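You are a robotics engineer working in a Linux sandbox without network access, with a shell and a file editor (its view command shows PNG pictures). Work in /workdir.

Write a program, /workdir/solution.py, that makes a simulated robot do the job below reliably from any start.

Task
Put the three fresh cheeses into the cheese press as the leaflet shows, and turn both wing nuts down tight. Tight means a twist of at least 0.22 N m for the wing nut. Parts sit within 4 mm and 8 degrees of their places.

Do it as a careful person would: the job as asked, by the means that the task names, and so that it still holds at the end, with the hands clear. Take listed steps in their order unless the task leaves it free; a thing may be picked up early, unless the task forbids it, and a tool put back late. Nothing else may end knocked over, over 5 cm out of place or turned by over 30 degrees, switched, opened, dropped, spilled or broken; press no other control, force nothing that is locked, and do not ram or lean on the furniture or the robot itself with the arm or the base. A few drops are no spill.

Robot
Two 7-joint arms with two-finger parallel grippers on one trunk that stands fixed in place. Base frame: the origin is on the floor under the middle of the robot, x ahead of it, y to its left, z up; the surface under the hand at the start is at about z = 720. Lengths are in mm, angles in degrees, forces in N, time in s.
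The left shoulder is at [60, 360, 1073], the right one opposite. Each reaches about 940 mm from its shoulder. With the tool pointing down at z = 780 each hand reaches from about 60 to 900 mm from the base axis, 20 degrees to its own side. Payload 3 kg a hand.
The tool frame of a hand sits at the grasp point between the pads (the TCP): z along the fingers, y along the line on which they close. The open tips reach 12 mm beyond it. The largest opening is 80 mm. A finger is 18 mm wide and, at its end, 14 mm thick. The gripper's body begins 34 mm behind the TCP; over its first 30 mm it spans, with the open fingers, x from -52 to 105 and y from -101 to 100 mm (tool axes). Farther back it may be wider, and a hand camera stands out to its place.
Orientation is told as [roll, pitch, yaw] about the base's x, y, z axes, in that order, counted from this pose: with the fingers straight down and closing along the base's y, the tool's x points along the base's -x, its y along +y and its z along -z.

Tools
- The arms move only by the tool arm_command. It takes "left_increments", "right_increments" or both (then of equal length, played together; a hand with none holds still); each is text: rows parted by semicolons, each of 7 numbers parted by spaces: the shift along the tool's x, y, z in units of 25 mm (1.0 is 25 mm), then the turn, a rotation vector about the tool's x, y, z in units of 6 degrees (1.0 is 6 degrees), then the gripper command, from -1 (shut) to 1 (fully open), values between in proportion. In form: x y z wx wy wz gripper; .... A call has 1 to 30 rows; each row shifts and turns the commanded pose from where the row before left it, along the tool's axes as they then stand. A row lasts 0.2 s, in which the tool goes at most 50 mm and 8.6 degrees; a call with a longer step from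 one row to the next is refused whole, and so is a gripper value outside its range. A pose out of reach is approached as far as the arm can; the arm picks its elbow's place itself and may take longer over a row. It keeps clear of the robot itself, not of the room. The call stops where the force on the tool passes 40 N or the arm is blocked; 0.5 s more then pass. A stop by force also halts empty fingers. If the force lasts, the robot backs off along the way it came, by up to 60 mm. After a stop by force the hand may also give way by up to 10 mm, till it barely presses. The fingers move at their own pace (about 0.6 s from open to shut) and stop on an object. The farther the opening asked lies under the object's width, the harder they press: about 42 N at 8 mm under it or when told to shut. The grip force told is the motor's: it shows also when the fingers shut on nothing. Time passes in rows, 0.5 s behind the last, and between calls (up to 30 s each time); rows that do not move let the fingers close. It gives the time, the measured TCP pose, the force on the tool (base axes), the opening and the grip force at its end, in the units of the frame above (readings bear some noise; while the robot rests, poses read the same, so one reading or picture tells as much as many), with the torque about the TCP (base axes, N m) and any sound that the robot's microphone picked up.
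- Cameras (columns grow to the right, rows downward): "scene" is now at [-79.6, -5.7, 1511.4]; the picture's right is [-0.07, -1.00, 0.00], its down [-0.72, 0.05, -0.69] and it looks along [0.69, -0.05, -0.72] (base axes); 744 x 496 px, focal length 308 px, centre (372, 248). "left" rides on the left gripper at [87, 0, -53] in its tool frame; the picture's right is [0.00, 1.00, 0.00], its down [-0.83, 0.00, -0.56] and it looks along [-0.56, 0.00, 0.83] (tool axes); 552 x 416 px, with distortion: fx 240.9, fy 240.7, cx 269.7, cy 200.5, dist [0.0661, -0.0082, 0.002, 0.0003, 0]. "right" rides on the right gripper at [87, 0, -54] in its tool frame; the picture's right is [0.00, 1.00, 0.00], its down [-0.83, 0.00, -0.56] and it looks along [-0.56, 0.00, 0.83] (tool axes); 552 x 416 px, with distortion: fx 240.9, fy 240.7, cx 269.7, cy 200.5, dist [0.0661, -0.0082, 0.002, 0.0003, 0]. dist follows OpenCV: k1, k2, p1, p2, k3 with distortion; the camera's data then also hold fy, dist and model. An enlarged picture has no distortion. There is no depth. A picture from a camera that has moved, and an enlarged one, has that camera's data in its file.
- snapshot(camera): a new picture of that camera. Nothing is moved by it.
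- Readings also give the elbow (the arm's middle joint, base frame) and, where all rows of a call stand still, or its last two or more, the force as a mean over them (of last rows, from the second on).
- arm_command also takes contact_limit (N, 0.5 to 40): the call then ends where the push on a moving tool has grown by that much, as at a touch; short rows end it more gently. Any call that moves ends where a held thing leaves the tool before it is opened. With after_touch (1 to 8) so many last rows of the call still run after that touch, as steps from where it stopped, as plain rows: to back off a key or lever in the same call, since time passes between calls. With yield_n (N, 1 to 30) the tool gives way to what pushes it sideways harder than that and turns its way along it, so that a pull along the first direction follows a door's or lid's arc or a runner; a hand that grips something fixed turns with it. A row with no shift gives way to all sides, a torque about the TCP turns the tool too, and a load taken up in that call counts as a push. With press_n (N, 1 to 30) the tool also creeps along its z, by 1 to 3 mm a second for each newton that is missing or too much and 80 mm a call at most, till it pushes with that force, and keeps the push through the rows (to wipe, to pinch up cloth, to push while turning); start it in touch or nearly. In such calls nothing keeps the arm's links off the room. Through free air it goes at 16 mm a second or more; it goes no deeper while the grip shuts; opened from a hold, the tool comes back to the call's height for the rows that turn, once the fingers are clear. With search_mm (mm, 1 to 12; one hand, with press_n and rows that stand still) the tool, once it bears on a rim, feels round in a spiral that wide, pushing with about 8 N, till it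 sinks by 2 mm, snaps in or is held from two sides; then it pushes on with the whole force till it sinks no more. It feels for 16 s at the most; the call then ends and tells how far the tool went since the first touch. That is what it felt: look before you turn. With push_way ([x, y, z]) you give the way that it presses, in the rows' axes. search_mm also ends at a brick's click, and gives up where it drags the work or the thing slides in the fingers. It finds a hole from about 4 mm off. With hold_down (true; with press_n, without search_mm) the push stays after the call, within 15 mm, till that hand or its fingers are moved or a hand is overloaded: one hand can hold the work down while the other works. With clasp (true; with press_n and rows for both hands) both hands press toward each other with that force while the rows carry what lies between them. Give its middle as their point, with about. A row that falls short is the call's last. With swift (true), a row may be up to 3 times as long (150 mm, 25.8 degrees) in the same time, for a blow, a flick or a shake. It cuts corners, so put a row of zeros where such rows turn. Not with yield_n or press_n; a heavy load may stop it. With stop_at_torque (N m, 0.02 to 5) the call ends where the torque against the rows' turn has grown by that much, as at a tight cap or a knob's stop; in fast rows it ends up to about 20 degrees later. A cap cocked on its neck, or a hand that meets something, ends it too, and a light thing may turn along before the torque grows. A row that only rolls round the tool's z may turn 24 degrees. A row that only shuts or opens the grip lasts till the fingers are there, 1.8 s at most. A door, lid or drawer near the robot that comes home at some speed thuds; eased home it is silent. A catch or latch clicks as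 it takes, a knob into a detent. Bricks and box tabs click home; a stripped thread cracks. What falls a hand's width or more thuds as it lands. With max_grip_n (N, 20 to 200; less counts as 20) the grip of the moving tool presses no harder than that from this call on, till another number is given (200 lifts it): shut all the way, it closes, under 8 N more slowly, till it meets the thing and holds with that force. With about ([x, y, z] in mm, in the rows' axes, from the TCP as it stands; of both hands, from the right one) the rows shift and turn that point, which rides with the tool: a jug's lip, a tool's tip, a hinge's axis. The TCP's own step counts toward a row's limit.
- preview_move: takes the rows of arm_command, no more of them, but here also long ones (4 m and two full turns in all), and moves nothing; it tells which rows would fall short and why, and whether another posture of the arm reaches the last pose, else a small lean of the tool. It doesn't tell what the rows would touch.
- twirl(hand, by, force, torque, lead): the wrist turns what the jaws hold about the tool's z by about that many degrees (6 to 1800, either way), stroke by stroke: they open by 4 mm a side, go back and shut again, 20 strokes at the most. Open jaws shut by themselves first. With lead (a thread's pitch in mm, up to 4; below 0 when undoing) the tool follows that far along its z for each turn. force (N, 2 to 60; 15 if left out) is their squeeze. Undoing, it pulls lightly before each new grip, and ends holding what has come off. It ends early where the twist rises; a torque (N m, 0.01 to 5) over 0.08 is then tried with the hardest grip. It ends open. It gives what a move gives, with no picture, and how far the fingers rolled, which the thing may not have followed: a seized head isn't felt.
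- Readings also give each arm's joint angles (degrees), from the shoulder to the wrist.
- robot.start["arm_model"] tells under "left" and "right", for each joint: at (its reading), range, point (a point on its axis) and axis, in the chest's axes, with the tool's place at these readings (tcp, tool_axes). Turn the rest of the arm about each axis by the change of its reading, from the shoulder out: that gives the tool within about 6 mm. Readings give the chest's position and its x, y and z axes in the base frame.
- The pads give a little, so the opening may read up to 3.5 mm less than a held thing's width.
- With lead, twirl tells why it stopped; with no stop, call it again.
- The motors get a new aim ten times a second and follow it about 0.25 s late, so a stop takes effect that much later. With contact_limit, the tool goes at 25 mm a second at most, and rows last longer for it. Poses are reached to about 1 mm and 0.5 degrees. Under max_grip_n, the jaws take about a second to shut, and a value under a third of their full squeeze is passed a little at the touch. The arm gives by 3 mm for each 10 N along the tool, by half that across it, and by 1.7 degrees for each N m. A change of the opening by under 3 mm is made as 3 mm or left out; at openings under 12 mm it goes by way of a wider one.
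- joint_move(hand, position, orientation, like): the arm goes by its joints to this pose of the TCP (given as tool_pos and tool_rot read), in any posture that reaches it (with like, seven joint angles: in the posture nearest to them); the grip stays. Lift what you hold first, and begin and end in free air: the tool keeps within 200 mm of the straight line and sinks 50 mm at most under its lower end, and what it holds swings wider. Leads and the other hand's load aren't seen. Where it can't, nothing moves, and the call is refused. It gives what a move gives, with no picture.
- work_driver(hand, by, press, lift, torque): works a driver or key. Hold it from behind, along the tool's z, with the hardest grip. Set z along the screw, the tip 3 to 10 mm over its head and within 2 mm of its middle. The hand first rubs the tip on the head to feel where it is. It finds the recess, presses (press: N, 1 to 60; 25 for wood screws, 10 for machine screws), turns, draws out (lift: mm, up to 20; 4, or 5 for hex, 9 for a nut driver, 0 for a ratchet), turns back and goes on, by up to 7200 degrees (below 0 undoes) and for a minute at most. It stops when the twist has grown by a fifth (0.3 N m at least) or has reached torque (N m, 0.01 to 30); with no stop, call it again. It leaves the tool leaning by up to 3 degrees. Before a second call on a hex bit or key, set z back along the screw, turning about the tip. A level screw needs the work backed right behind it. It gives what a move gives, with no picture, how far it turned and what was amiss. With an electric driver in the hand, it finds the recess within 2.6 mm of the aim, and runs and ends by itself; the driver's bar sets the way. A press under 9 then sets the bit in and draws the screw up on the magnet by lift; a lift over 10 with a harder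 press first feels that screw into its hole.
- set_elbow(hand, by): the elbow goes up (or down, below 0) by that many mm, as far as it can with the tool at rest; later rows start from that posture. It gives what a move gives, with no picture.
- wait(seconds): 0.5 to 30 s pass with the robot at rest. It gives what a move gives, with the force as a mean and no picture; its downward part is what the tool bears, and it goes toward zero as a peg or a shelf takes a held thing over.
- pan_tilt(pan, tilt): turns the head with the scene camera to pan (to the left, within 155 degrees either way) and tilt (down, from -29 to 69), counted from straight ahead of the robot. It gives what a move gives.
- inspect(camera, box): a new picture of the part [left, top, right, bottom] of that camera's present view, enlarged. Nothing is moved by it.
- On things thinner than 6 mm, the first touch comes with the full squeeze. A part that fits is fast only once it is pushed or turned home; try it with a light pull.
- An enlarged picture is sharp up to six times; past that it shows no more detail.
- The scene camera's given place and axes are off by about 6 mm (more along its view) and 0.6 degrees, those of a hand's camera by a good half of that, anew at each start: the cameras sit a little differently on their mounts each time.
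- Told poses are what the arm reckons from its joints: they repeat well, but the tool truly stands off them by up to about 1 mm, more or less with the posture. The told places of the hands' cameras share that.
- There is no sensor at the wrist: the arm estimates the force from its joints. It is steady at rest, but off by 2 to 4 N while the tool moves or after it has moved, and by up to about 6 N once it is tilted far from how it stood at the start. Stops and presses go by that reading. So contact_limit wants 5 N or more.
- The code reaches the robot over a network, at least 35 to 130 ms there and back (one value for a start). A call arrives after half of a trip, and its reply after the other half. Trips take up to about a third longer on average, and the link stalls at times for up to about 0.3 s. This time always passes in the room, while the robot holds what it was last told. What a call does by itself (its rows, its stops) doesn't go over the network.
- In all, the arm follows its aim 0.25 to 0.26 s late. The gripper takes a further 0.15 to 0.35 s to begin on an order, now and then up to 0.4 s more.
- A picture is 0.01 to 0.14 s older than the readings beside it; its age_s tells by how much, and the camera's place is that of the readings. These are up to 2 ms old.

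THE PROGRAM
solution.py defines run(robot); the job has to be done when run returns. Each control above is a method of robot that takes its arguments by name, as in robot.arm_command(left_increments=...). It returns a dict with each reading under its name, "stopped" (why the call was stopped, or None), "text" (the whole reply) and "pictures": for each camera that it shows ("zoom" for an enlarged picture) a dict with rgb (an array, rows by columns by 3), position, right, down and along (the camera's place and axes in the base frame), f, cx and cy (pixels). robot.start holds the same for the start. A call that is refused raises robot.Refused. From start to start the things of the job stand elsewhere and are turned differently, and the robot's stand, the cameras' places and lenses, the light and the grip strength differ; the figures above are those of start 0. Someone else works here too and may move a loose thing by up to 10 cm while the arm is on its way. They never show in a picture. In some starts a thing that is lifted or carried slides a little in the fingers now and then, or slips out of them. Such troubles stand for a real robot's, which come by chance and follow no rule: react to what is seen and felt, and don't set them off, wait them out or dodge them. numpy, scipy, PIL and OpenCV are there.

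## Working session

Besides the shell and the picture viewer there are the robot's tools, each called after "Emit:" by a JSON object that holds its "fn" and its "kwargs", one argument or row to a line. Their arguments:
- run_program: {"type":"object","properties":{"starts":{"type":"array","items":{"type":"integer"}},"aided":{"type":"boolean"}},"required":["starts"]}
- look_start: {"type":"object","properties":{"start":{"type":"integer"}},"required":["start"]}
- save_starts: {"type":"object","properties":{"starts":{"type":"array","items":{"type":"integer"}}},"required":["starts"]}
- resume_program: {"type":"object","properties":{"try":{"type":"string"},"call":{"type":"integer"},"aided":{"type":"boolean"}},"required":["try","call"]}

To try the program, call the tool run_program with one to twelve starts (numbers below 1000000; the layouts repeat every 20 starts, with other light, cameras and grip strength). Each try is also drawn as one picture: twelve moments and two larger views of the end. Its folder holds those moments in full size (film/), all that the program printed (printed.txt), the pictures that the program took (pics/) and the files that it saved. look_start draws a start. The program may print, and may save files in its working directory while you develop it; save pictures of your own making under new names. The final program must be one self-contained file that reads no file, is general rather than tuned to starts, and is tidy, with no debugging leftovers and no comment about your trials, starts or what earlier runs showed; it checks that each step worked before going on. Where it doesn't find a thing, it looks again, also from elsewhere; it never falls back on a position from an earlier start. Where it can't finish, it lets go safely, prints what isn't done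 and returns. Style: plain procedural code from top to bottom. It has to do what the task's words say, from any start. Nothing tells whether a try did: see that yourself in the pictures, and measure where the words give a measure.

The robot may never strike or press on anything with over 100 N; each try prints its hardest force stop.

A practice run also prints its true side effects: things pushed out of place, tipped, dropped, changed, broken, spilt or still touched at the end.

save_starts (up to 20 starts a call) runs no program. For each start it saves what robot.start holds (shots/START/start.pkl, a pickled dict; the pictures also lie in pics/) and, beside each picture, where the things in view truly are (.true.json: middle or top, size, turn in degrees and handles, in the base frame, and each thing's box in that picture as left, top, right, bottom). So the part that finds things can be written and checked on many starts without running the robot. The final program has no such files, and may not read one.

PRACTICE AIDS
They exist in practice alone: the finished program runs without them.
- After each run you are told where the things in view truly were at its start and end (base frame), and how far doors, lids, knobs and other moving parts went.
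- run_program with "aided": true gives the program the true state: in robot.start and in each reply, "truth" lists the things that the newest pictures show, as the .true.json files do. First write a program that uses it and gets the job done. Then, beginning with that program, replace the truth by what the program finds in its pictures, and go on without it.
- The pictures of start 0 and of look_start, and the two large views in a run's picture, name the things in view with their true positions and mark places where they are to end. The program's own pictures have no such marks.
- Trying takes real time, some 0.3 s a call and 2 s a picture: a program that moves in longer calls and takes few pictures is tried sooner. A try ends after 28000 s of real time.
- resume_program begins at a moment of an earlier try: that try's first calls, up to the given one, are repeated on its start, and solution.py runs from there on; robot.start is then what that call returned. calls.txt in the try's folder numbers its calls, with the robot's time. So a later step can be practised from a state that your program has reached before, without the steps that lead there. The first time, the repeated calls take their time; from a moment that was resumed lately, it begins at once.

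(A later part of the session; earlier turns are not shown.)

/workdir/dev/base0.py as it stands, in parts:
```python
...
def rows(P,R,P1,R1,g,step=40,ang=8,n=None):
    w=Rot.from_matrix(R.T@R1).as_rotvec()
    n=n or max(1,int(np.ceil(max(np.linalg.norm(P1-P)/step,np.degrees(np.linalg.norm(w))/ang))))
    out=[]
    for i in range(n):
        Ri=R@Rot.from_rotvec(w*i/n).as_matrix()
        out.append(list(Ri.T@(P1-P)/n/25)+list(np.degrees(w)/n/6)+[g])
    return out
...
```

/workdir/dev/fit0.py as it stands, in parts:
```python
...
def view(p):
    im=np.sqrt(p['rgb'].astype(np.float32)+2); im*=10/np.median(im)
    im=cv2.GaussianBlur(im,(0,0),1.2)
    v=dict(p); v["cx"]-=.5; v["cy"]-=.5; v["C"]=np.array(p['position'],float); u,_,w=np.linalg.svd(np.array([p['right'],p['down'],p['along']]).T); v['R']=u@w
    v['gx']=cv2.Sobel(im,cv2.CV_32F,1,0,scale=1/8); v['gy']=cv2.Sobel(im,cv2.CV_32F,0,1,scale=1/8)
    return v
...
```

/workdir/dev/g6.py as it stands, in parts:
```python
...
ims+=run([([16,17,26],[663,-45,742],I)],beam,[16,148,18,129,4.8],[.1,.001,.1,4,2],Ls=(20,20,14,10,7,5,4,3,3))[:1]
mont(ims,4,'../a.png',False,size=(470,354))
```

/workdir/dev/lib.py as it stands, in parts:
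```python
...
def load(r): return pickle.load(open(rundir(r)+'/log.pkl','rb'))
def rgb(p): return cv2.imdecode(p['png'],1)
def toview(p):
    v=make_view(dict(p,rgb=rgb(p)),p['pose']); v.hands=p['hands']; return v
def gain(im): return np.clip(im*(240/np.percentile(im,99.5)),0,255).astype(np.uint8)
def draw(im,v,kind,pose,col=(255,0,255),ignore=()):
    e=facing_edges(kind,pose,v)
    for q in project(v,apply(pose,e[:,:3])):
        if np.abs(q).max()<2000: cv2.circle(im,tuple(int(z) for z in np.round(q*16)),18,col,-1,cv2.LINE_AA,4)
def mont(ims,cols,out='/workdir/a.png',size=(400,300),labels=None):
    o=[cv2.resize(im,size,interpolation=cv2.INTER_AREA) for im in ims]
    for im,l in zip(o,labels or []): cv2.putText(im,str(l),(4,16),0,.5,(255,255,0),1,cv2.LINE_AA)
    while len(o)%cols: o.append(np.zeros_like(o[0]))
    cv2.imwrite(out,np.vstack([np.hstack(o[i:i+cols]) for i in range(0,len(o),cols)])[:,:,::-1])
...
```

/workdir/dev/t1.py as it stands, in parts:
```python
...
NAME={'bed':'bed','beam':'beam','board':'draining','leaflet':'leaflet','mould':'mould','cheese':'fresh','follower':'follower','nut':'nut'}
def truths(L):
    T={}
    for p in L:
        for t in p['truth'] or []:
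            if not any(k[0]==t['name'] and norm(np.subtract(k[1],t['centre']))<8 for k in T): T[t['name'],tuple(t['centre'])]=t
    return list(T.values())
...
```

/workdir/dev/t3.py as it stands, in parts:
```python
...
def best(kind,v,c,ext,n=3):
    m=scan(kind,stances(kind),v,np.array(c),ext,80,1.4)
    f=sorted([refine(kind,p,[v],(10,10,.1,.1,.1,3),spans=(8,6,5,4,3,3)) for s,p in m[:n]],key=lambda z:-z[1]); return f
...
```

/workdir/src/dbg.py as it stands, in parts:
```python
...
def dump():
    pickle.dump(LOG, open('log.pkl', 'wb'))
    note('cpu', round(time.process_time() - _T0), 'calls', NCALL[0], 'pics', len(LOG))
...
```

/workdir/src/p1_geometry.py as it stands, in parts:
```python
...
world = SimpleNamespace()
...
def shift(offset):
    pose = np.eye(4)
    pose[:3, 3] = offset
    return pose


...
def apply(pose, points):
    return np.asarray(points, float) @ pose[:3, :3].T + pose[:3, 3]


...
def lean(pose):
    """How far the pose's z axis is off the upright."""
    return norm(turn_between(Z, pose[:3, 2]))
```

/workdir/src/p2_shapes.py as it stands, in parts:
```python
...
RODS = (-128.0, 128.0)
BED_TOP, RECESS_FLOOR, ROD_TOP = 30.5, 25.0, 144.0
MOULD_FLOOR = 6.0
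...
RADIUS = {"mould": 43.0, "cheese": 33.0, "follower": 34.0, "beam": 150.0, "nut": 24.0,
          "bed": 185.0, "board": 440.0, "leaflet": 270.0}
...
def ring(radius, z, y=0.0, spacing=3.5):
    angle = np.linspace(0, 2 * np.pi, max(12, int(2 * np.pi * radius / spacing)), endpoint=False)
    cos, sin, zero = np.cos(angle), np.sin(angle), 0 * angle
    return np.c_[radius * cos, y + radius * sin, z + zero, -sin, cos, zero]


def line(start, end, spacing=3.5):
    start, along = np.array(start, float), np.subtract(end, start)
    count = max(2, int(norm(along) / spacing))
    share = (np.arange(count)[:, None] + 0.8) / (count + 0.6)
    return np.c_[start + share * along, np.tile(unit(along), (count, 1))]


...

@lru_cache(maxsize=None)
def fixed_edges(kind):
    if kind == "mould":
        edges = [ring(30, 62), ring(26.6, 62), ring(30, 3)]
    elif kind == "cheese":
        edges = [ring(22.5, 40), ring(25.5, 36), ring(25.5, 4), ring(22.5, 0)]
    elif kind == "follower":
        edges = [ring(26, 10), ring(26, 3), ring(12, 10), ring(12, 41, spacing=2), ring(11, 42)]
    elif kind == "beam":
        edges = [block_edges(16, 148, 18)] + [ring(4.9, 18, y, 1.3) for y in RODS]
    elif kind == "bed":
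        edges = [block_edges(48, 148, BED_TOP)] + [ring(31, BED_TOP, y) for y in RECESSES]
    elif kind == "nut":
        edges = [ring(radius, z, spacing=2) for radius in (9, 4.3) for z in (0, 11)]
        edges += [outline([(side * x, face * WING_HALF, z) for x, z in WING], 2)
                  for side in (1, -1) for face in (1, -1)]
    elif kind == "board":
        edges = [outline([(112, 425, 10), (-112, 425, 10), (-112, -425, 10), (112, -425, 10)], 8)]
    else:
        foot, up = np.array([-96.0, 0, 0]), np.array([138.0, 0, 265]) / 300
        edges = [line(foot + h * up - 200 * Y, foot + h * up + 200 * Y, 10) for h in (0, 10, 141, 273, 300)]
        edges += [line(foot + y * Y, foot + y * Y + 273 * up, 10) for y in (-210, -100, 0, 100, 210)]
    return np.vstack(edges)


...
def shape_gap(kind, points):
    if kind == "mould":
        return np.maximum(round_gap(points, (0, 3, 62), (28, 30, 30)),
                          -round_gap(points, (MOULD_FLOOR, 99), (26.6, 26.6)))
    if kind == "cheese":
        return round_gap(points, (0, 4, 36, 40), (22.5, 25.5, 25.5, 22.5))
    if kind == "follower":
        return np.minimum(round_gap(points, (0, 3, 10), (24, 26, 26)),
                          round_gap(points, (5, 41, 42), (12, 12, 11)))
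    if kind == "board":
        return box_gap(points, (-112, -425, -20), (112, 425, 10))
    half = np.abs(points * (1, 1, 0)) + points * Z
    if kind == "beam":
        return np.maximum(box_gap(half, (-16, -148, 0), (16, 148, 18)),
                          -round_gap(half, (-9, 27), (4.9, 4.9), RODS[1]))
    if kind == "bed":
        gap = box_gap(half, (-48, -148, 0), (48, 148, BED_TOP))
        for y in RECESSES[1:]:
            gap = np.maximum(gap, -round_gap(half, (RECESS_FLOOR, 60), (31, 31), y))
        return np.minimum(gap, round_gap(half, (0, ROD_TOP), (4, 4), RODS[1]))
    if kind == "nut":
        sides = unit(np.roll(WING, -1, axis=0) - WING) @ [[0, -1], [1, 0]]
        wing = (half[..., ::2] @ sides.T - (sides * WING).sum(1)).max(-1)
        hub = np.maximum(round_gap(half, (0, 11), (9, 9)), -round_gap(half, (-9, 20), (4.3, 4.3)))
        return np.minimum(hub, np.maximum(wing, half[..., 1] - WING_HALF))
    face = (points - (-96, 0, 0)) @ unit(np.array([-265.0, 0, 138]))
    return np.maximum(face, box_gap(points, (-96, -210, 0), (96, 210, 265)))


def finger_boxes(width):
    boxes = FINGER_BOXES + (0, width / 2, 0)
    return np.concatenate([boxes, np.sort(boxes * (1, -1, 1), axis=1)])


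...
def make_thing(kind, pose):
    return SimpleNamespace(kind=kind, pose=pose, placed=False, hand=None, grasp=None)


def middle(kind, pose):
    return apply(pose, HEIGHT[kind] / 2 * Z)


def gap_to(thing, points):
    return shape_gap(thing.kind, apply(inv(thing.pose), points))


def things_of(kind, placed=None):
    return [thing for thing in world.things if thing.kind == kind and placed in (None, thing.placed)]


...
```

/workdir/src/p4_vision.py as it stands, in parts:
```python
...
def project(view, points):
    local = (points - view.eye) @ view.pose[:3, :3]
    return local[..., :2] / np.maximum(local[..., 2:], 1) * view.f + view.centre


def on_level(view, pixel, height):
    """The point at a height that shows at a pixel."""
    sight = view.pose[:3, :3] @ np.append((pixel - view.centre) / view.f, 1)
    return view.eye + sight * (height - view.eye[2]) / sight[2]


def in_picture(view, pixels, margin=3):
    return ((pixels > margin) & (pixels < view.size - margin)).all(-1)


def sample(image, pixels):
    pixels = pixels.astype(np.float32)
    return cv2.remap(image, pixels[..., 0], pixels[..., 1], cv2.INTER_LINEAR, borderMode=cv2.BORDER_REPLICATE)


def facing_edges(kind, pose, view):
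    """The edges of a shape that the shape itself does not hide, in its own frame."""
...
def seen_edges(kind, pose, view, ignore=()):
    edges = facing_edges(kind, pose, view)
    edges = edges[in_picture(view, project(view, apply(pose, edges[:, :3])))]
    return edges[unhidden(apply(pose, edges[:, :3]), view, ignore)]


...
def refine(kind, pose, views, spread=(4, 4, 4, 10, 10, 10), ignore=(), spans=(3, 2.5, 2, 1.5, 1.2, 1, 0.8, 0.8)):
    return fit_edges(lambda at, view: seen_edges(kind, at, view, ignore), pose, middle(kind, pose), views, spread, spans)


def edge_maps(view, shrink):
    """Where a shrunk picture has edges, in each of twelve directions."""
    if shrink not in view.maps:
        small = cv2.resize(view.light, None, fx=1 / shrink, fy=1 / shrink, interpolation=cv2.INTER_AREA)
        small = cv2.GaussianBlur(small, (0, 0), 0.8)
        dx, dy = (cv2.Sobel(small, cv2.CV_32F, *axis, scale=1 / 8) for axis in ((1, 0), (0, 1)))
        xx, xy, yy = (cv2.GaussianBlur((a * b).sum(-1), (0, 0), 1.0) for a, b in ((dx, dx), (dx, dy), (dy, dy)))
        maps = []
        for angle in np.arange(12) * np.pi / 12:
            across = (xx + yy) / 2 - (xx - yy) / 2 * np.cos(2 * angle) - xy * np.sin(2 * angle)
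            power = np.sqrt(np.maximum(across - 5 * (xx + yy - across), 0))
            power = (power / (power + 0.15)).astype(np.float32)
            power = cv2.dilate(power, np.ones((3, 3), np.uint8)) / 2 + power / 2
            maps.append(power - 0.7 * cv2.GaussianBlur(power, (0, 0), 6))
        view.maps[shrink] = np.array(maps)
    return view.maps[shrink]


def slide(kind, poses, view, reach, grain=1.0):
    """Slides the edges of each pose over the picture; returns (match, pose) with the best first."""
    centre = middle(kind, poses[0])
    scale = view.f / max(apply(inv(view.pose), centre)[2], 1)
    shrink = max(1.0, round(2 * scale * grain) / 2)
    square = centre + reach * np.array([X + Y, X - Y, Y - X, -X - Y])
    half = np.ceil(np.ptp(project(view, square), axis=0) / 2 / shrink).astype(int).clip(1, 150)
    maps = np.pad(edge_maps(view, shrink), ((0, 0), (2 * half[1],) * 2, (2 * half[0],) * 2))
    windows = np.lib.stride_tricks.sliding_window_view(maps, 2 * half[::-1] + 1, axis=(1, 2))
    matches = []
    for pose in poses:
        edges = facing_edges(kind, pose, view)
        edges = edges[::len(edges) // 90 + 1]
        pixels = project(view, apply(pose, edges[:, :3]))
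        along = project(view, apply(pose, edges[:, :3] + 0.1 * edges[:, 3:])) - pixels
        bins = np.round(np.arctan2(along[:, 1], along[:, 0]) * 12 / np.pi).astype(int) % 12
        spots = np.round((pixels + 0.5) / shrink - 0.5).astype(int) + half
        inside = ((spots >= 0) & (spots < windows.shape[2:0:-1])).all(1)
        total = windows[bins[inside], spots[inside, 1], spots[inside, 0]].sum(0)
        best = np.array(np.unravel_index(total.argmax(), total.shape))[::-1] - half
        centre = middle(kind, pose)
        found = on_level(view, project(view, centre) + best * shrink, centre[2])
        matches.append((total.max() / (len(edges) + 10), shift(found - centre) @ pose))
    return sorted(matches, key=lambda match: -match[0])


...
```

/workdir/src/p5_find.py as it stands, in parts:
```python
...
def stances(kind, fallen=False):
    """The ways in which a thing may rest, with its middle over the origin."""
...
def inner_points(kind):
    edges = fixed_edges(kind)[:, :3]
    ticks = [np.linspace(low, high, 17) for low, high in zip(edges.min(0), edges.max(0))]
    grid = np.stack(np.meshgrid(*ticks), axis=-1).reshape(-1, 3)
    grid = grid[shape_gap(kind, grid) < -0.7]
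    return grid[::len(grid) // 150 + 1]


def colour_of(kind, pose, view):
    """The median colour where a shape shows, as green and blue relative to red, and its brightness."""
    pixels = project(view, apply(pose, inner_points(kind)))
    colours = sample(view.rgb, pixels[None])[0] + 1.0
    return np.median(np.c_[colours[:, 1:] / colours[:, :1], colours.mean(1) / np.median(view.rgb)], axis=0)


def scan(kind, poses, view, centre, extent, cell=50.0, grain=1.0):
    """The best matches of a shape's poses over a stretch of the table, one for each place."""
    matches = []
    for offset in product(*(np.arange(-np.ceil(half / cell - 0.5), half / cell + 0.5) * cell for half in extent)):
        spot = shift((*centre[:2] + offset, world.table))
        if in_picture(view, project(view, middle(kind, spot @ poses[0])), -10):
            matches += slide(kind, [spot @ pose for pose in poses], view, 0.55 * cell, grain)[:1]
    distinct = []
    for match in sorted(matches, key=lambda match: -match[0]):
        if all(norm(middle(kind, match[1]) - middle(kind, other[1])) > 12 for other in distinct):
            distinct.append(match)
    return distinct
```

View /workdir/a.png

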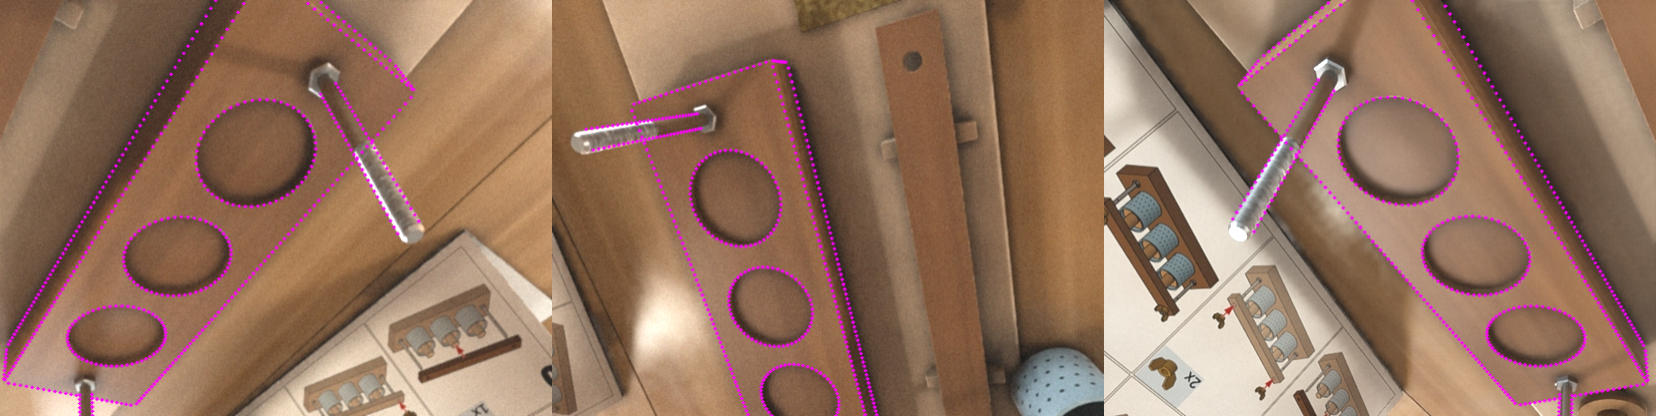

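```bash
cd /workdir; sed -i 's/BED_TOP, RECESS_FLOOR, ROD_TOP = 30.5, 25.0, 144.0/BED_TOP, RECESS_FLOOR, ROD_TOP = 32.0, 26.0, 144.0/; s/ring(4.9, 18/ring(4.7, 18/; s/(4.9, 4.9)/(4.7, 4.7)/' src/p2_shapes.py; cd dev; cat > t6.py <<'E'
from t1 import *
from multiprocessing import Pool
F=pickle.load(open('fixed.pkl','rb'))
def job(r):
    cv2.setNumThreads(1)
    L=load(r); tr=truths(L); world.things=[make_thing(k,p) for k,p in zip(('bed','beam','board','leaflet'),F[r])]; rows=[]
    for i in (13,14,15,16,19,20,21,22):
        v=toview(L[i])
        for kind in (('mould','follower') if i<17 else ('cheese','nut')):
            t0=time.time(); st=stances(kind)
            if kind=='nut': st=st[::5]
            m=scan(kind,st,v,L[i]['point'],(125,125),50); t1=time.time()
            for k,(s,p) in enumerate(m[:6]):
                if kind=='nut':
                    c=middle(kind,p); p=slide(kind,[shift((*c[:2],720))@q for q in stances(kind)],v,8)[0][1]
                q,sc=refine(kind,p,[v],(4,4,4,8,8,8)); c=middle(kind,q)
                ts=[t for t in tr if NAME[kind] in t['name']]; d=[norm(c[:2]-t['centre'][:2]) for t in ts]; j=int(np.argmin(d))
                rows.append(dict(r=r,i=i,kind=kind,k=k,s=s,sc=sc,d=d[j],j=j,dz=c[2]-ts[j]['centre'][2],dt=lean(q)-ts[j]['tilt'],col=colour_of(kind,q,v),q=q,n=len(seen_edges(kind,q,v))/len(facing_edges(kind,q,v)),t=(t1-t0)))
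    return rows
if __name__=='__main__':
    with Pool(2) as p: R=sum(p.map(job,runs),[])
    pickle.dump(R,open('cands.pkl','wb'))
E
cat > t7.py <<'E'
from t1 import *
R=pickle.load(open('cands.pkl','rb'))
pc=lambda a:np.percentile(a,[0,5,50,95,100],axis=0).T.round(2)
for kind in ('mould','follower','cheese','nut'):
    A=[x for x in R if x['kind']==kind]; best={}
    for x in A:
        if x['d']<7 and x['sc']*x['n']>best.get((x['r'],x['j']),{'sc':0,'n':0})['sc']*best.get((x['r'],x['j']),{'n':0})['n']: best[x['r'],x['j']]=x
    T=list(best.values()); N=[x for x in A if x['d']>35 and x['n']>.6]
    print(kind,len(T),'time',np.mean([x['t'] for x in A]).round(2),'rank',max(x['k'] for x in T))
    for key in ('s','sc','d','dz','dt'): print('  ',key,pc([x[key] for x in T]),pc([x[key] for x in N]) if key[0]=='s' else '')
    print('   col',*pc([x['col'] for x in T]))
    print('   false',[(round(x['sc'],2),x['col']) for x in sorted(N,key=lambda x:-x['sc'])[:3]])
E
export OMP_NUM_THREADS=1; time python3 t6.py; python3 t7.py | sed 's/np.float[0-9]*//g; s/array//g'
```

```text
mould 42 time 0.43 rank 2
   s [0.32 0.36 0.42 0.45 0.46] [0.13 0.14 0.18 0.27 0.31]
   sc [0.32 0.35 0.84 0.9  0.91] [0.09 0.14 0.24 0.36 0.45]
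   d [0.31 0.44 1.71 5.45 6.92] 
   dz [-15.14 -10.19   0.04   1.73   2.39] 
   dt [-1.22 -0.27  0.35 12.49 14.17] 
   col [1.   1.   1.08 1.13 1.15] [0.96 0.97 1.11 1.17 1.27] [0.56 0.64 0.93 1.42 1.64]
   false [((0.45), ([0.78, 0.59, 0.88])), ((0.43), ([0.74, 0.5 , 0.86])), ((0.42), ([0.81, 0.6 , 0.85]))]
follower 60 time 0.44 rank 1
   s [0.37 0.38 0.42 0.44 0.46] [0.12 0.13 0.18 0.26 0.31]
   sc [0.35 0.49 0.62 0.7  0.73] [0.09 0.15 0.21 0.32 0.4 ]
   d [0.32 0.59 1.32 2.71 2.82] 
   dz [-3.59 -1.88 -0.71  1.95  6.21] 
   dt [-0.7  -0.42  0.55  6.48  9.18] 
   col [0.67 0.7  0.74 0.78 0.82] [0.4  0.44 0.49 0.58 0.62] [0.91 0.97 1.07 1.2  1.25]
   false [((0.4), ([1.07, 1.1 , 0.53])), ((0.37), ([1.04, 1.04, 0.46])), ((0.36), ([0.82, 0.64, 1.18]))]
cheese 60 time 0.34 rank 2
   s [0.23 0.39 0.43 0.47 0.5 ] [0.12 0.14 0.17 0.22 0.26]
   sc [0.23 0.37 0.59 0.68 0.74] [0.09 0.14 0.23 0.32 0.4 ]
   d [0.15 0.32 1.37 4.39 6.29] 
   dz [-5.73 -5.2   0.99 13.37 20.48] 
   dt [-64.69 -15.67   0.42  15.73  24.6 ] 
   col [0.86 0.88 0.93 0.99 1.  ] [0.73 0.74 0.81 0.94 0.95] [1.4  1.5  1.69 1.93 2.83]
   false [((0.4), ([0.72, 0.51, 0.74])), ((0.36), ([0.81, 0.62, 1.21])), ((0.35), ([0.81, 0.48, 1.11]))]
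nut 39 time 0.51 rank 4
   s [0.22 0.23 0.29 0.37 0.4 ] [0.16 0.19 0.22 0.26 0.31]
   sc [0.23 0.35 0.51 0.62 0.63] [0.11 0.17 0.3  0.43 0.54]
   d [0.31 0.39 1.51 3.97 4.57] 
   dz [-6.69 -6.06  0.07  5.82  6.55] 
   dt [-18.47  -3.52   1.67  12.09  18.02] 
   col [0.65 0.68 0.72 0.77 0.78] [0.29 0.29 0.34 0.39 0.4 ] [0.67 0.68 0.79 1.04 1.11]
   false [((0.54), ([0.9 , 0.79, 1.39])), ((0.5), ([0.9 , 0.8 , 1.38])), ((0.5), ([0.96, 0.89, 1.38]))]
real	1m55.479s
user	3m29.515s
sys	0m0.393s
```

```bash
cd /workdir; python3 - <<'E'
p='src/p2_shapes.py'; s=open(p).read()
s=s.replace("edges = [ring(30, 62), ring(26.6, 62), ring(30, 3)]","edges = [ring(30, 62), ring(26.6, 62), ring(26.6, MOULD_FLOOR), ring(30, 3)]")
open(p,'w').write(s)
p='src/p5_find.py'; s=open(p).read()
a=s.index('def colour_of'); b=s.index('def scan')
s=s[:a]+'''def right_colour(kind, pose, view):
    """Whether the picture is as blue, relative to red, as the part should be."""
    colours = sample(view.rgb, project(view, apply(pose, inner_points(kind)))[None])[0] + 1.0
    least, most = BLUE_TO_RED.get(kind, (0, np.inf))
    return least < np.median(colours[:, 2] / colours[:, 0]) < most


'''+s[b:]
s=s.replace('''@lru_cache(maxsize=None)
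def stances''','''PARTS = {"mould": 3, "cheese": 3, "follower": 3, "nut": 2}
BLUE_TO_RED = {"mould": (0.84, 1.8), "cheese": (0.62, 1.2), "follower": (0.3, 0.76), "nut": (0.1, 0.52)}


@lru_cache(maxsize=None)
def stances''')
s+='''def best_fit(kind, poses, views, reach, spread=(4, 4, 4, 8, 8, 8), ignore=(), tries=4, grain=1.0):
    """Of the poses that match the first view best within reach, the one that all views bear out best."""
    fits = []
    for _, pose in slide(kind, poses, views[0], reach, grain)[:tries]:
        if len(views) > 1:
            pose, _ = refine(kind, pose, views[:1], spread, ignore, (3, 2, 1.5))
        pose, score = refine(kind, pose, views, spread, ignore)
        fits.append((pose, score * right_colour(kind, pose, views[0])))
    return max(fits, key=lambda fit: fit[1])


def resting_at(kind, point, fallen=False):
    return [shift((*point[:2], world.table)) @ stance for stance in stances(kind, fallen)]


def sightings(kind, view, centre, half, fallen):
    """Places in a picture where a part of this kind may lie, as (merit, pose)."""
    rough = stances(kind)[::5] if kind == "nut" else stances(kind)
    rough = rough + (stances(kind, True)[::2] if fallen and kind != "nut" else [])
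    found = []
    for match, pose in scan(kind, rough, view, centre, (half, half))[:10]:
        if match > 0.2 and right_colour(kind, pose, view) and not taken(kind, pose):
            poses = resting_at(kind, middle(kind, pose))
            poses += resting_at(kind, middle(kind, pose), True) if fallen and kind != "nut" else []
            pose, score = best_fit(kind, poses, [view], 14, tries=3)
            whole = len(seen_edges(kind, pose, view)) / len(facing_edges(kind, pose, view))
            found.append((match + score * np.sqrt(whole), pose))
    return found


def taken(kind, pose):
    """Whether a known thing already stands there, or the place lies behind the leaflet's foot."""
    centre = middle(kind, pose)
    for thing in world.things:
        if thing.kind in PARTS and norm(middle(thing.kind, thing.pose) - centre) < 0.6 * (RADIUS[kind] + RADIUS[thing.kind]):
            return True
    return any(gap_to(leaflet, centre) < 8 for leaflet in things_of("leaflet"))


'''
open(p,'w').write(s)
E
cd dev; cat > t6.py <<'E'
from t1 import *
from multiprocessing import Pool
F=pickle.load(open('fixed.pkl','rb'))
def job(r):
    cv2.setNumThreads(1)
    L=load(r); tr=truths(L); world.things=[make_thing(k,p) for k,p in zip(('bed','beam','board','leaflet'),F[r])]; rows=[]
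    V={i:toview(L[i]) for i in (13,14,15,16,19,20,21,22)}
    for kind in PARTS:
        t0=time.time()
        S=sorted([s for i in V if (i<17)==(kind in('mould','follower')) for s in sightings(kind,V[i],L[i]['point'],125,False)],key=lambda s:-s[0]); k=0
        for m,q in S:
            if taken(kind,q): continue
            if k<PARTS[kind]: world.things.append(make_thing(kind,q))
            c=middle(kind,q); ts=[t for t in tr if NAME[kind] in t['name']]; d=[norm(c[:2]-t['centre'][:2]) for t in ts]; j=int(np.argmin(d))
            rows.append(dict(r=r,kind=kind,k=k,m=m,d=d[j],j=j,dz=c[2]-ts[j]['centre'][2],dt=lean(q)-ts[j]['tilt'],q=q,t=time.time()-t0)); k+=1
    return rows
if __name__=='__main__':
    with Pool(2) as p: R=sum(p.map(job,runs),[])
    pickle.dump(R,open('cands.pkl','wb'))
    pc=lambda a:np.percentile(a,[0,5,50,95,100],axis=0).T.round(2)
    for kind in PARTS:
        T=[x for x in R if x['kind']==kind and x['k']<PARTS[kind]]; N=[x for x in R if x['kind']==kind and x['k']>=PARTS[kind]]
        print(kind,len(T),'time',np.mean([x['t'] for x in T]).round(1),*[str(pc([x[key] for x in T])) for key in ('m','d','dz','dt')])
        print('  wrong',[(x['r'][-3:],'%.2f %.0f'%(x['m'],x['d'])) for x in T if x['d']>8],'next',['%.2f'%m for m in sorted([x['m'] for x in N])[-4:]])
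E
export OMP_NUM_THREADS=1; time python3 t6.py
```

```text
mould 59 time 2.1 [0.79 0.85 1.24 1.3  1.33] [0.1  0.24 0.79 3.08 7.43] [-18.13  -2.4   -0.02   1.1    6.84] [-0.32 -0.18  0.17  1.37 10.89]
  wrong [] next []
cheese 60 time 1.6 [0.61 0.99 1.06 1.18 1.25] [0.15 0.24 1.02 1.85 5.14] [-0.44 -0.08  1.28  2.48  5.73] [-68.14  -0.77   0.18   1.88   6.5 ]
  wrong [] next ['0.54', '0.54', '0.54', '0.54']
follower 60 time 2.0 [0.88 0.92 1.05 1.14 1.18] [0.28 0.59 1.32 2.43 3.51] [-3.55 -1.97 -0.8   1.16  1.45] [-0.68 -0.42  0.49  1.52  8.68]
  wrong [] next ['0.45', '0.47', '0.53', '0.60']
nut 39 time 2.5 [0.67 0.69 0.81 0.96 1.03] [  0.31   0.38   1.5    3.97 182.13] [-8.75 -7.54 -0.48  5.9   6.33] [-8.02 -3.17  2.46  9.41 13.05]
  wrong [('103', '0.68 182')] next ['0.61', '0.62', '0.62', '0.66']
real	1m30.225s
user	2m44.331s
sys	0m0.533s
```

```bash
cd /workdir/dev; cat > t7.py <<'E'
from t1 import *
R=pickle.load(open('cands.pkl','rb')); ims=[]; lab=[]
for r in runs:
    L=load(r); tr=truths(L)
    for kind in PARTS:
        for t in [t for t in tr if NAME[kind] in t['name']]:
            c=np.array(t['centre']); A=[x for x in R if x['r']==r and x['kind']==kind and norm(middle(kind,x['q'])[:2]-c[:2])<15]
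            if not A or A[0]['m']<.71 or abs(A[0]['dt'])>8:
                V=[toview(L[i]) for i in (13,14,15,16,19,20,21,22)]; v=min(V,key=lambda v:norm((project(v,c)-v.size/2)/v.size))
                im=gain(v.rgb)
                if A: draw(im,v,kind,A[0]['q'])
                u=project(v,c); ims.append(cv2.getRectSubPix(im,(150,150),tuple(u))); lab.append('%s %s %s'%(r[-3:],t['tilt'],'%.2f'%A[0]['m'] if A else 'miss'))
mont(ims,7,size=(250,250),labels=lab)
E
python3 t7.py
```

```text
(no output)
```

View /workdir/a.png

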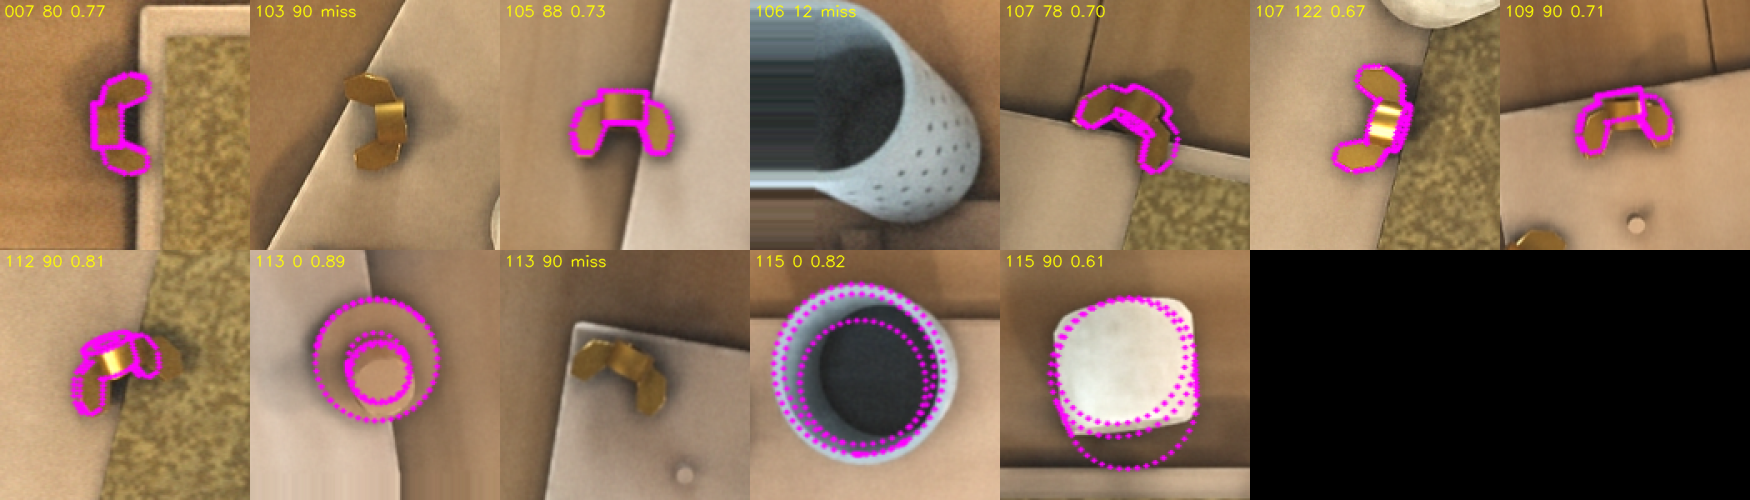

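```bash
cd /workdir/dev; cat > t8.py <<'E'
from t1 import *
rows=[]
for r in runs:
    L=load(r); tr=truths(L); V=[toview(L[i]) for i in (19,20,21,22)]
    for t in [t for t in tr if 'nut' in t['name']]:
        c=np.array(t['centre']); v=min(V,key=lambda v:norm((project(v,c)-v.size/2)/v.size))
        m1=slide('nut',resting_at('nut',c)[::5],v,10)[0]; m2=slide('nut',resting_at('nut',c),v,10)[0]
        q,s=best_fit('nut',resting_at('nut',c),[v],10)
        col=lambda p:np.median((lambda k:k[:,2]/k[:,0])(sample(v.rgb,project(v,apply(p,inner_points('nut')))[None])[0]+1.))
        rows.append((int(r[-3:]),m1[0],m2[0],s,col(m1[1]),col(q),np.median((v.rgb[...,2]+1.)/(v.rgb[...,0]+1.))))
rows=np.array(rows); print(rows[np.argsort(rows[:,1])[:7]]); print(rows[np.argsort(-rows[:,4])[:4]])
E
python3 t8.py
```

```text
[[107.     0.22   0.23   0.39   0.57   0.39   0.54]
 [112.     0.22   0.25   0.41   0.36   0.36   0.61]
 [109.     0.24   0.28   0.46   0.29   0.29   0.49]
 [103.     0.24   0.26   0.4    0.46   0.51   0.5 ]
 [114.     0.24   0.25   0.29   0.4    0.35   0.53]
 [113.     0.24   0.25   0.27   0.71   0.43   0.58]
 [  7.     0.25   0.25   0.5    0.34   0.32   0.46]]
[[113.     0.24   0.25   0.27   0.71   0.43   0.58]
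 [107.     0.22   0.23   0.39   0.57   0.39   0.54]
 [103.     0.24   0.26   0.4    0.46   0.51   0.5 ]
 [101.     0.26   0.26   0.4    0.41   0.37   0.59]]
```

```bash
cd /workdir/dev; cat > t8.py <<'E'
from t1 import *
T=[];N=[];ims=[]
for r in runs:
    L=load(r); tr=truths(L); C=[np.array(t['centre']) for t in tr if 'nut' in t['name']]; best=[0,0]; f=0
    for i in (19,20,21,22):
        v=toview(L[i]); k=v.f/apply(inv(v.pose),L[i]['point'])[2]
        s=cv2.GaussianBlur(v.rgb.astype(np.float32),(0,0),k*.8)+2; ch=np.log(s[...,0]/s[...,2])
        d=int(k*26)|1
        g=cv2.GaussianBlur(ch,(0,0),k*1.5)
        top=g-cv2.morphologyEx(g,cv2.MORPH_OPEN,cv2.getStructuringElement(cv2.MORPH_ELLIPSE,(d,d)))
        top=cv2.morphologyEx(top,cv2.MORPH_OPEN,cv2.getStructuringElement(cv2.MORPH_ELLIPSE,(int(k*7)|1,)*2))
        b=cv2.GaussianBlur(top*(g>.7),(0,0),k*9)
        if r[-3:] in('113','107','103') and i in(20,21): ims.append(cv2.cvtColor(np.clip(top*500,0,255).astype(np.uint8),cv2.COLOR_GRAY2RGB))
        for y,x in np.argwhere((b==cv2.dilate(b,np.ones((21,21))))&(b>.01)):
            p=on_level(v,np.array([x,y]),733); dd=[norm(p[:2]-c[:2]) for c in C]; j=np.argmin(dd)
            if dd[j]<20: best[j]=max(best[j],b[y,x])
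            elif p[0]<900 and dd[j]>35: f=max(f,b[y,x])
    T+=best; N.append(f); print(r[-3:],np.round(best,3)*100,round(f*100),end='; ')
mont(ims,6,size=(276,208))
E
python3 t8.py
```

```text
007 [22.6 22.9] 16; 101 [21.1 35.1] 19; 102 [25.2 31.9] 23; 103 [26.6 16.8] 15; 104 [22.  26.6] 5; 105 [24.2 27.7] 6; 106 [23.8 26.1] 16; 107 [17.8 26.9] 3; 108 [23.7 33. ] 6; 109 [29.5 27.5] 14; 110 [23.  23.9] 4; 111 [22.6 26.6] 19; 112 [19.9 39.5] 4; 113 [25.8 19.1] 2; 114 [29.4 24.9] 5; 115 [30.  22.7] 3; 116 [19.8 26.9] 16; 117 [28.  20.8] 10; 118 [19.4 28.6] 18; 119 [23.1 17.2] 2; 
```

View /workdir/a.png

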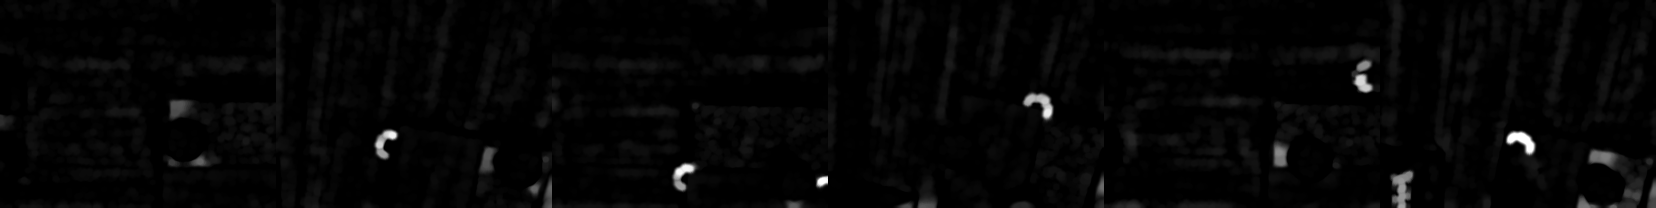

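```bash
cd /workdir; python3 - <<'E'
p='src/p4_vision.py'; s=open(p).read()
s=s.replace('''    """Where a shrunk picture has edges, in each of twelve directions."""''','''    """Where a shrunk picture has edges, in each of twelve directions, and where it has small brassy patches."""''')
s=s.replace('''        view.maps[shrink] = np.array(maps)
''','''        warmth = cv2.GaussianBlur(2 * np.log(small[..., 0] / small[..., 2]), (0, 0), 0.8)
        patch = cv2.morphologyEx(warmth, cv2.MORPH_TOPHAT, cv2.getStructuringElement(cv2.MORPH_ELLIPSE, (27, 27)))
        view.maps[shrink] = np.array(maps + [np.minimum(patch / 0.3, 1) * (warmth > 0.65)], np.float32)
''')
a=s.index("    matches = []\n    for pose in poses:"); b=s.index("        best = np.array(np.unravel")
s=s[:a]+'''
    def response(layers, pixels):
        spots = np.round((pixels + 0.5) / shrink - 0.5).astype(int) + half
        inside = ((spots >= 0) & (spots < windows.shape[2:0:-1])).all(1)
        return windows[layers[inside], spots[inside, 1], spots[inside, 0]].sum(0) / (len(pixels) + 10)

    matches = []
    for pose in poses:
        edges = facing_edges(kind, pose, view)
        edges = edges[::len(edges) // 90 + 1]
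        pixels = project(view, apply(pose, edges[:, :3]))
        along = project(view, apply(pose, edges[:, :3] + 0.1 * edges[:, 3:])) - pixels
        total = response(np.round(np.arctan2(along[:, 1], along[:, 0]) * 12 / np.pi).astype(int) % 12, pixels)
        if kind == "nut":
            pixels = project(view, apply(pose, inner_points(kind)[::2]))
            total = 0.6 * total + 0.35 * response(np.full(len(pixels), 12), pixels)
'''+s[b:]
s=s.replace("matches.append((total.max() / (len(edges) + 10), shift","matches.append((total.max(), shift")
open(p,'w').write(s)
p='src/p5_find.py'; s=open(p).read()
a=s.index('@lru_cache(maxsize=None)\ndef inner_points'); b=s.index('def right_colour')
s=s[:a]+s[b:]
s=s.replace('"nut": (0.1, 0.52)','"nut": (0.1, 0.56)')
open(p,'w').write(s)
p='src/p2_shapes.py'; s=open(p).read()
s=s.replace('''def finger_boxes(width):''','''@lru_cache(maxsize=None)
def inner_points(kind):
    """Points spread through the inside of a shape."""
    edges = fixed_edges(kind)[:, :3]
    points = np.random.default_rng(0).uniform(edges.min(0), edges.max(0), (8000, 3))
    if kind == "nut":
        points[::2, 1] /= 9
    return points[shape_gap(kind, points) < -0.7][:150]


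def finger_boxes(width):''')
open(p,'w').write(s)
E
cd dev; export OMP_NUM_THREADS=1; python3 t6.py
```

```text
mould 60 time 2.4 [0.61 0.84 1.24 1.3  1.33] [0.1  0.24 0.82 3.06 7.43] [-18.13  -1.74  -0.01   1.46   6.84] [-0.32 -0.18  0.17  1.94 10.89]
  wrong [] next []
cheese 60 time 1.7 [0.61 0.99 1.06 1.18 1.25] [0.15 0.24 1.02 1.85 5.14] [-0.44 -0.08  1.28  2.48  5.73] [-68.14  -0.77   0.18   1.88   6.5 ]
  wrong [] next ['0.54', '0.54', '0.54', '0.57']
follower 60 time 2.1 [0.88 0.92 1.05 1.14 1.18] [0.28 0.59 1.32 2.43 3.51] [-3.55 -1.97 -0.8   1.16  1.45] [-0.68 -0.42  0.49  1.52  8.68]
  wrong [] next ['0.45', '0.47', '0.53', '0.60']
nut 40 time 3.5 [0.74 0.89 0.99 1.13 1.16] [0.36 0.5  1.37 3.26 4.42] [-8.47 -8.03 -0.87  5.76  6.33] [-128.86   -3.03    2.34    9.21   13.13]
  wrong [] next ['0.68', '0.73', '0.80', '0.81']
```

```bash
cd /workdir/dev; cat > t9.py <<'E'
from t1 import *
F=pickle.load(open('fixed.pkl','rb')); acc={}
for r in runs:
    L=load(r); b=F[r][2]
    for i in (17,19,20,21,22,23):
        v=toview(L[i])
        for z in (12,20):
            yy,xx=np.meshgrid(np.arange(150,-450,-.5),np.arange(130,-130,-.5)); px=project(v,apply(b,np.stack([xx,yy,0*xx+z],-1)))
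            im=sample(v.rgb,px).astype(np.float32)/np.median(v.rgb); im[~in_picture(v,px)]=np.nan; acc.setdefault(z,[]).append(cv2.resize(im,None,fx=.5,fy=.5,interpolation=cv2.INTER_AREA))
im=gain(np.nan_to_num(np.nanmedian(np.array(acc[20]),0))); im=cv2.resize(im,None,fx=2.5,fy=2.5)
for y in range(100,-450,-100): cv2.line(im,(int((150-y)*2.5),0),(int((150-y)*2.5),12),(255,0,0),2); cv2.putText(im,str(y),(int((150-y)*2.5),30),0,.5,(255,0,0))
for x in (-100,-50,0,50,100): cv2.line(im,(0,int((130-x)*2.5)),(12,int((130-x)*2.5)),(255,0,0),2); cv2.putText(im,str(x),(14,int((130-x)*2.5)),0,.5,(255,0,0))
cv2.imwrite('../a.png',im[:,:,::-1])
E
python3 t9.py 2>/dev/null
```

```text
(no output)
```

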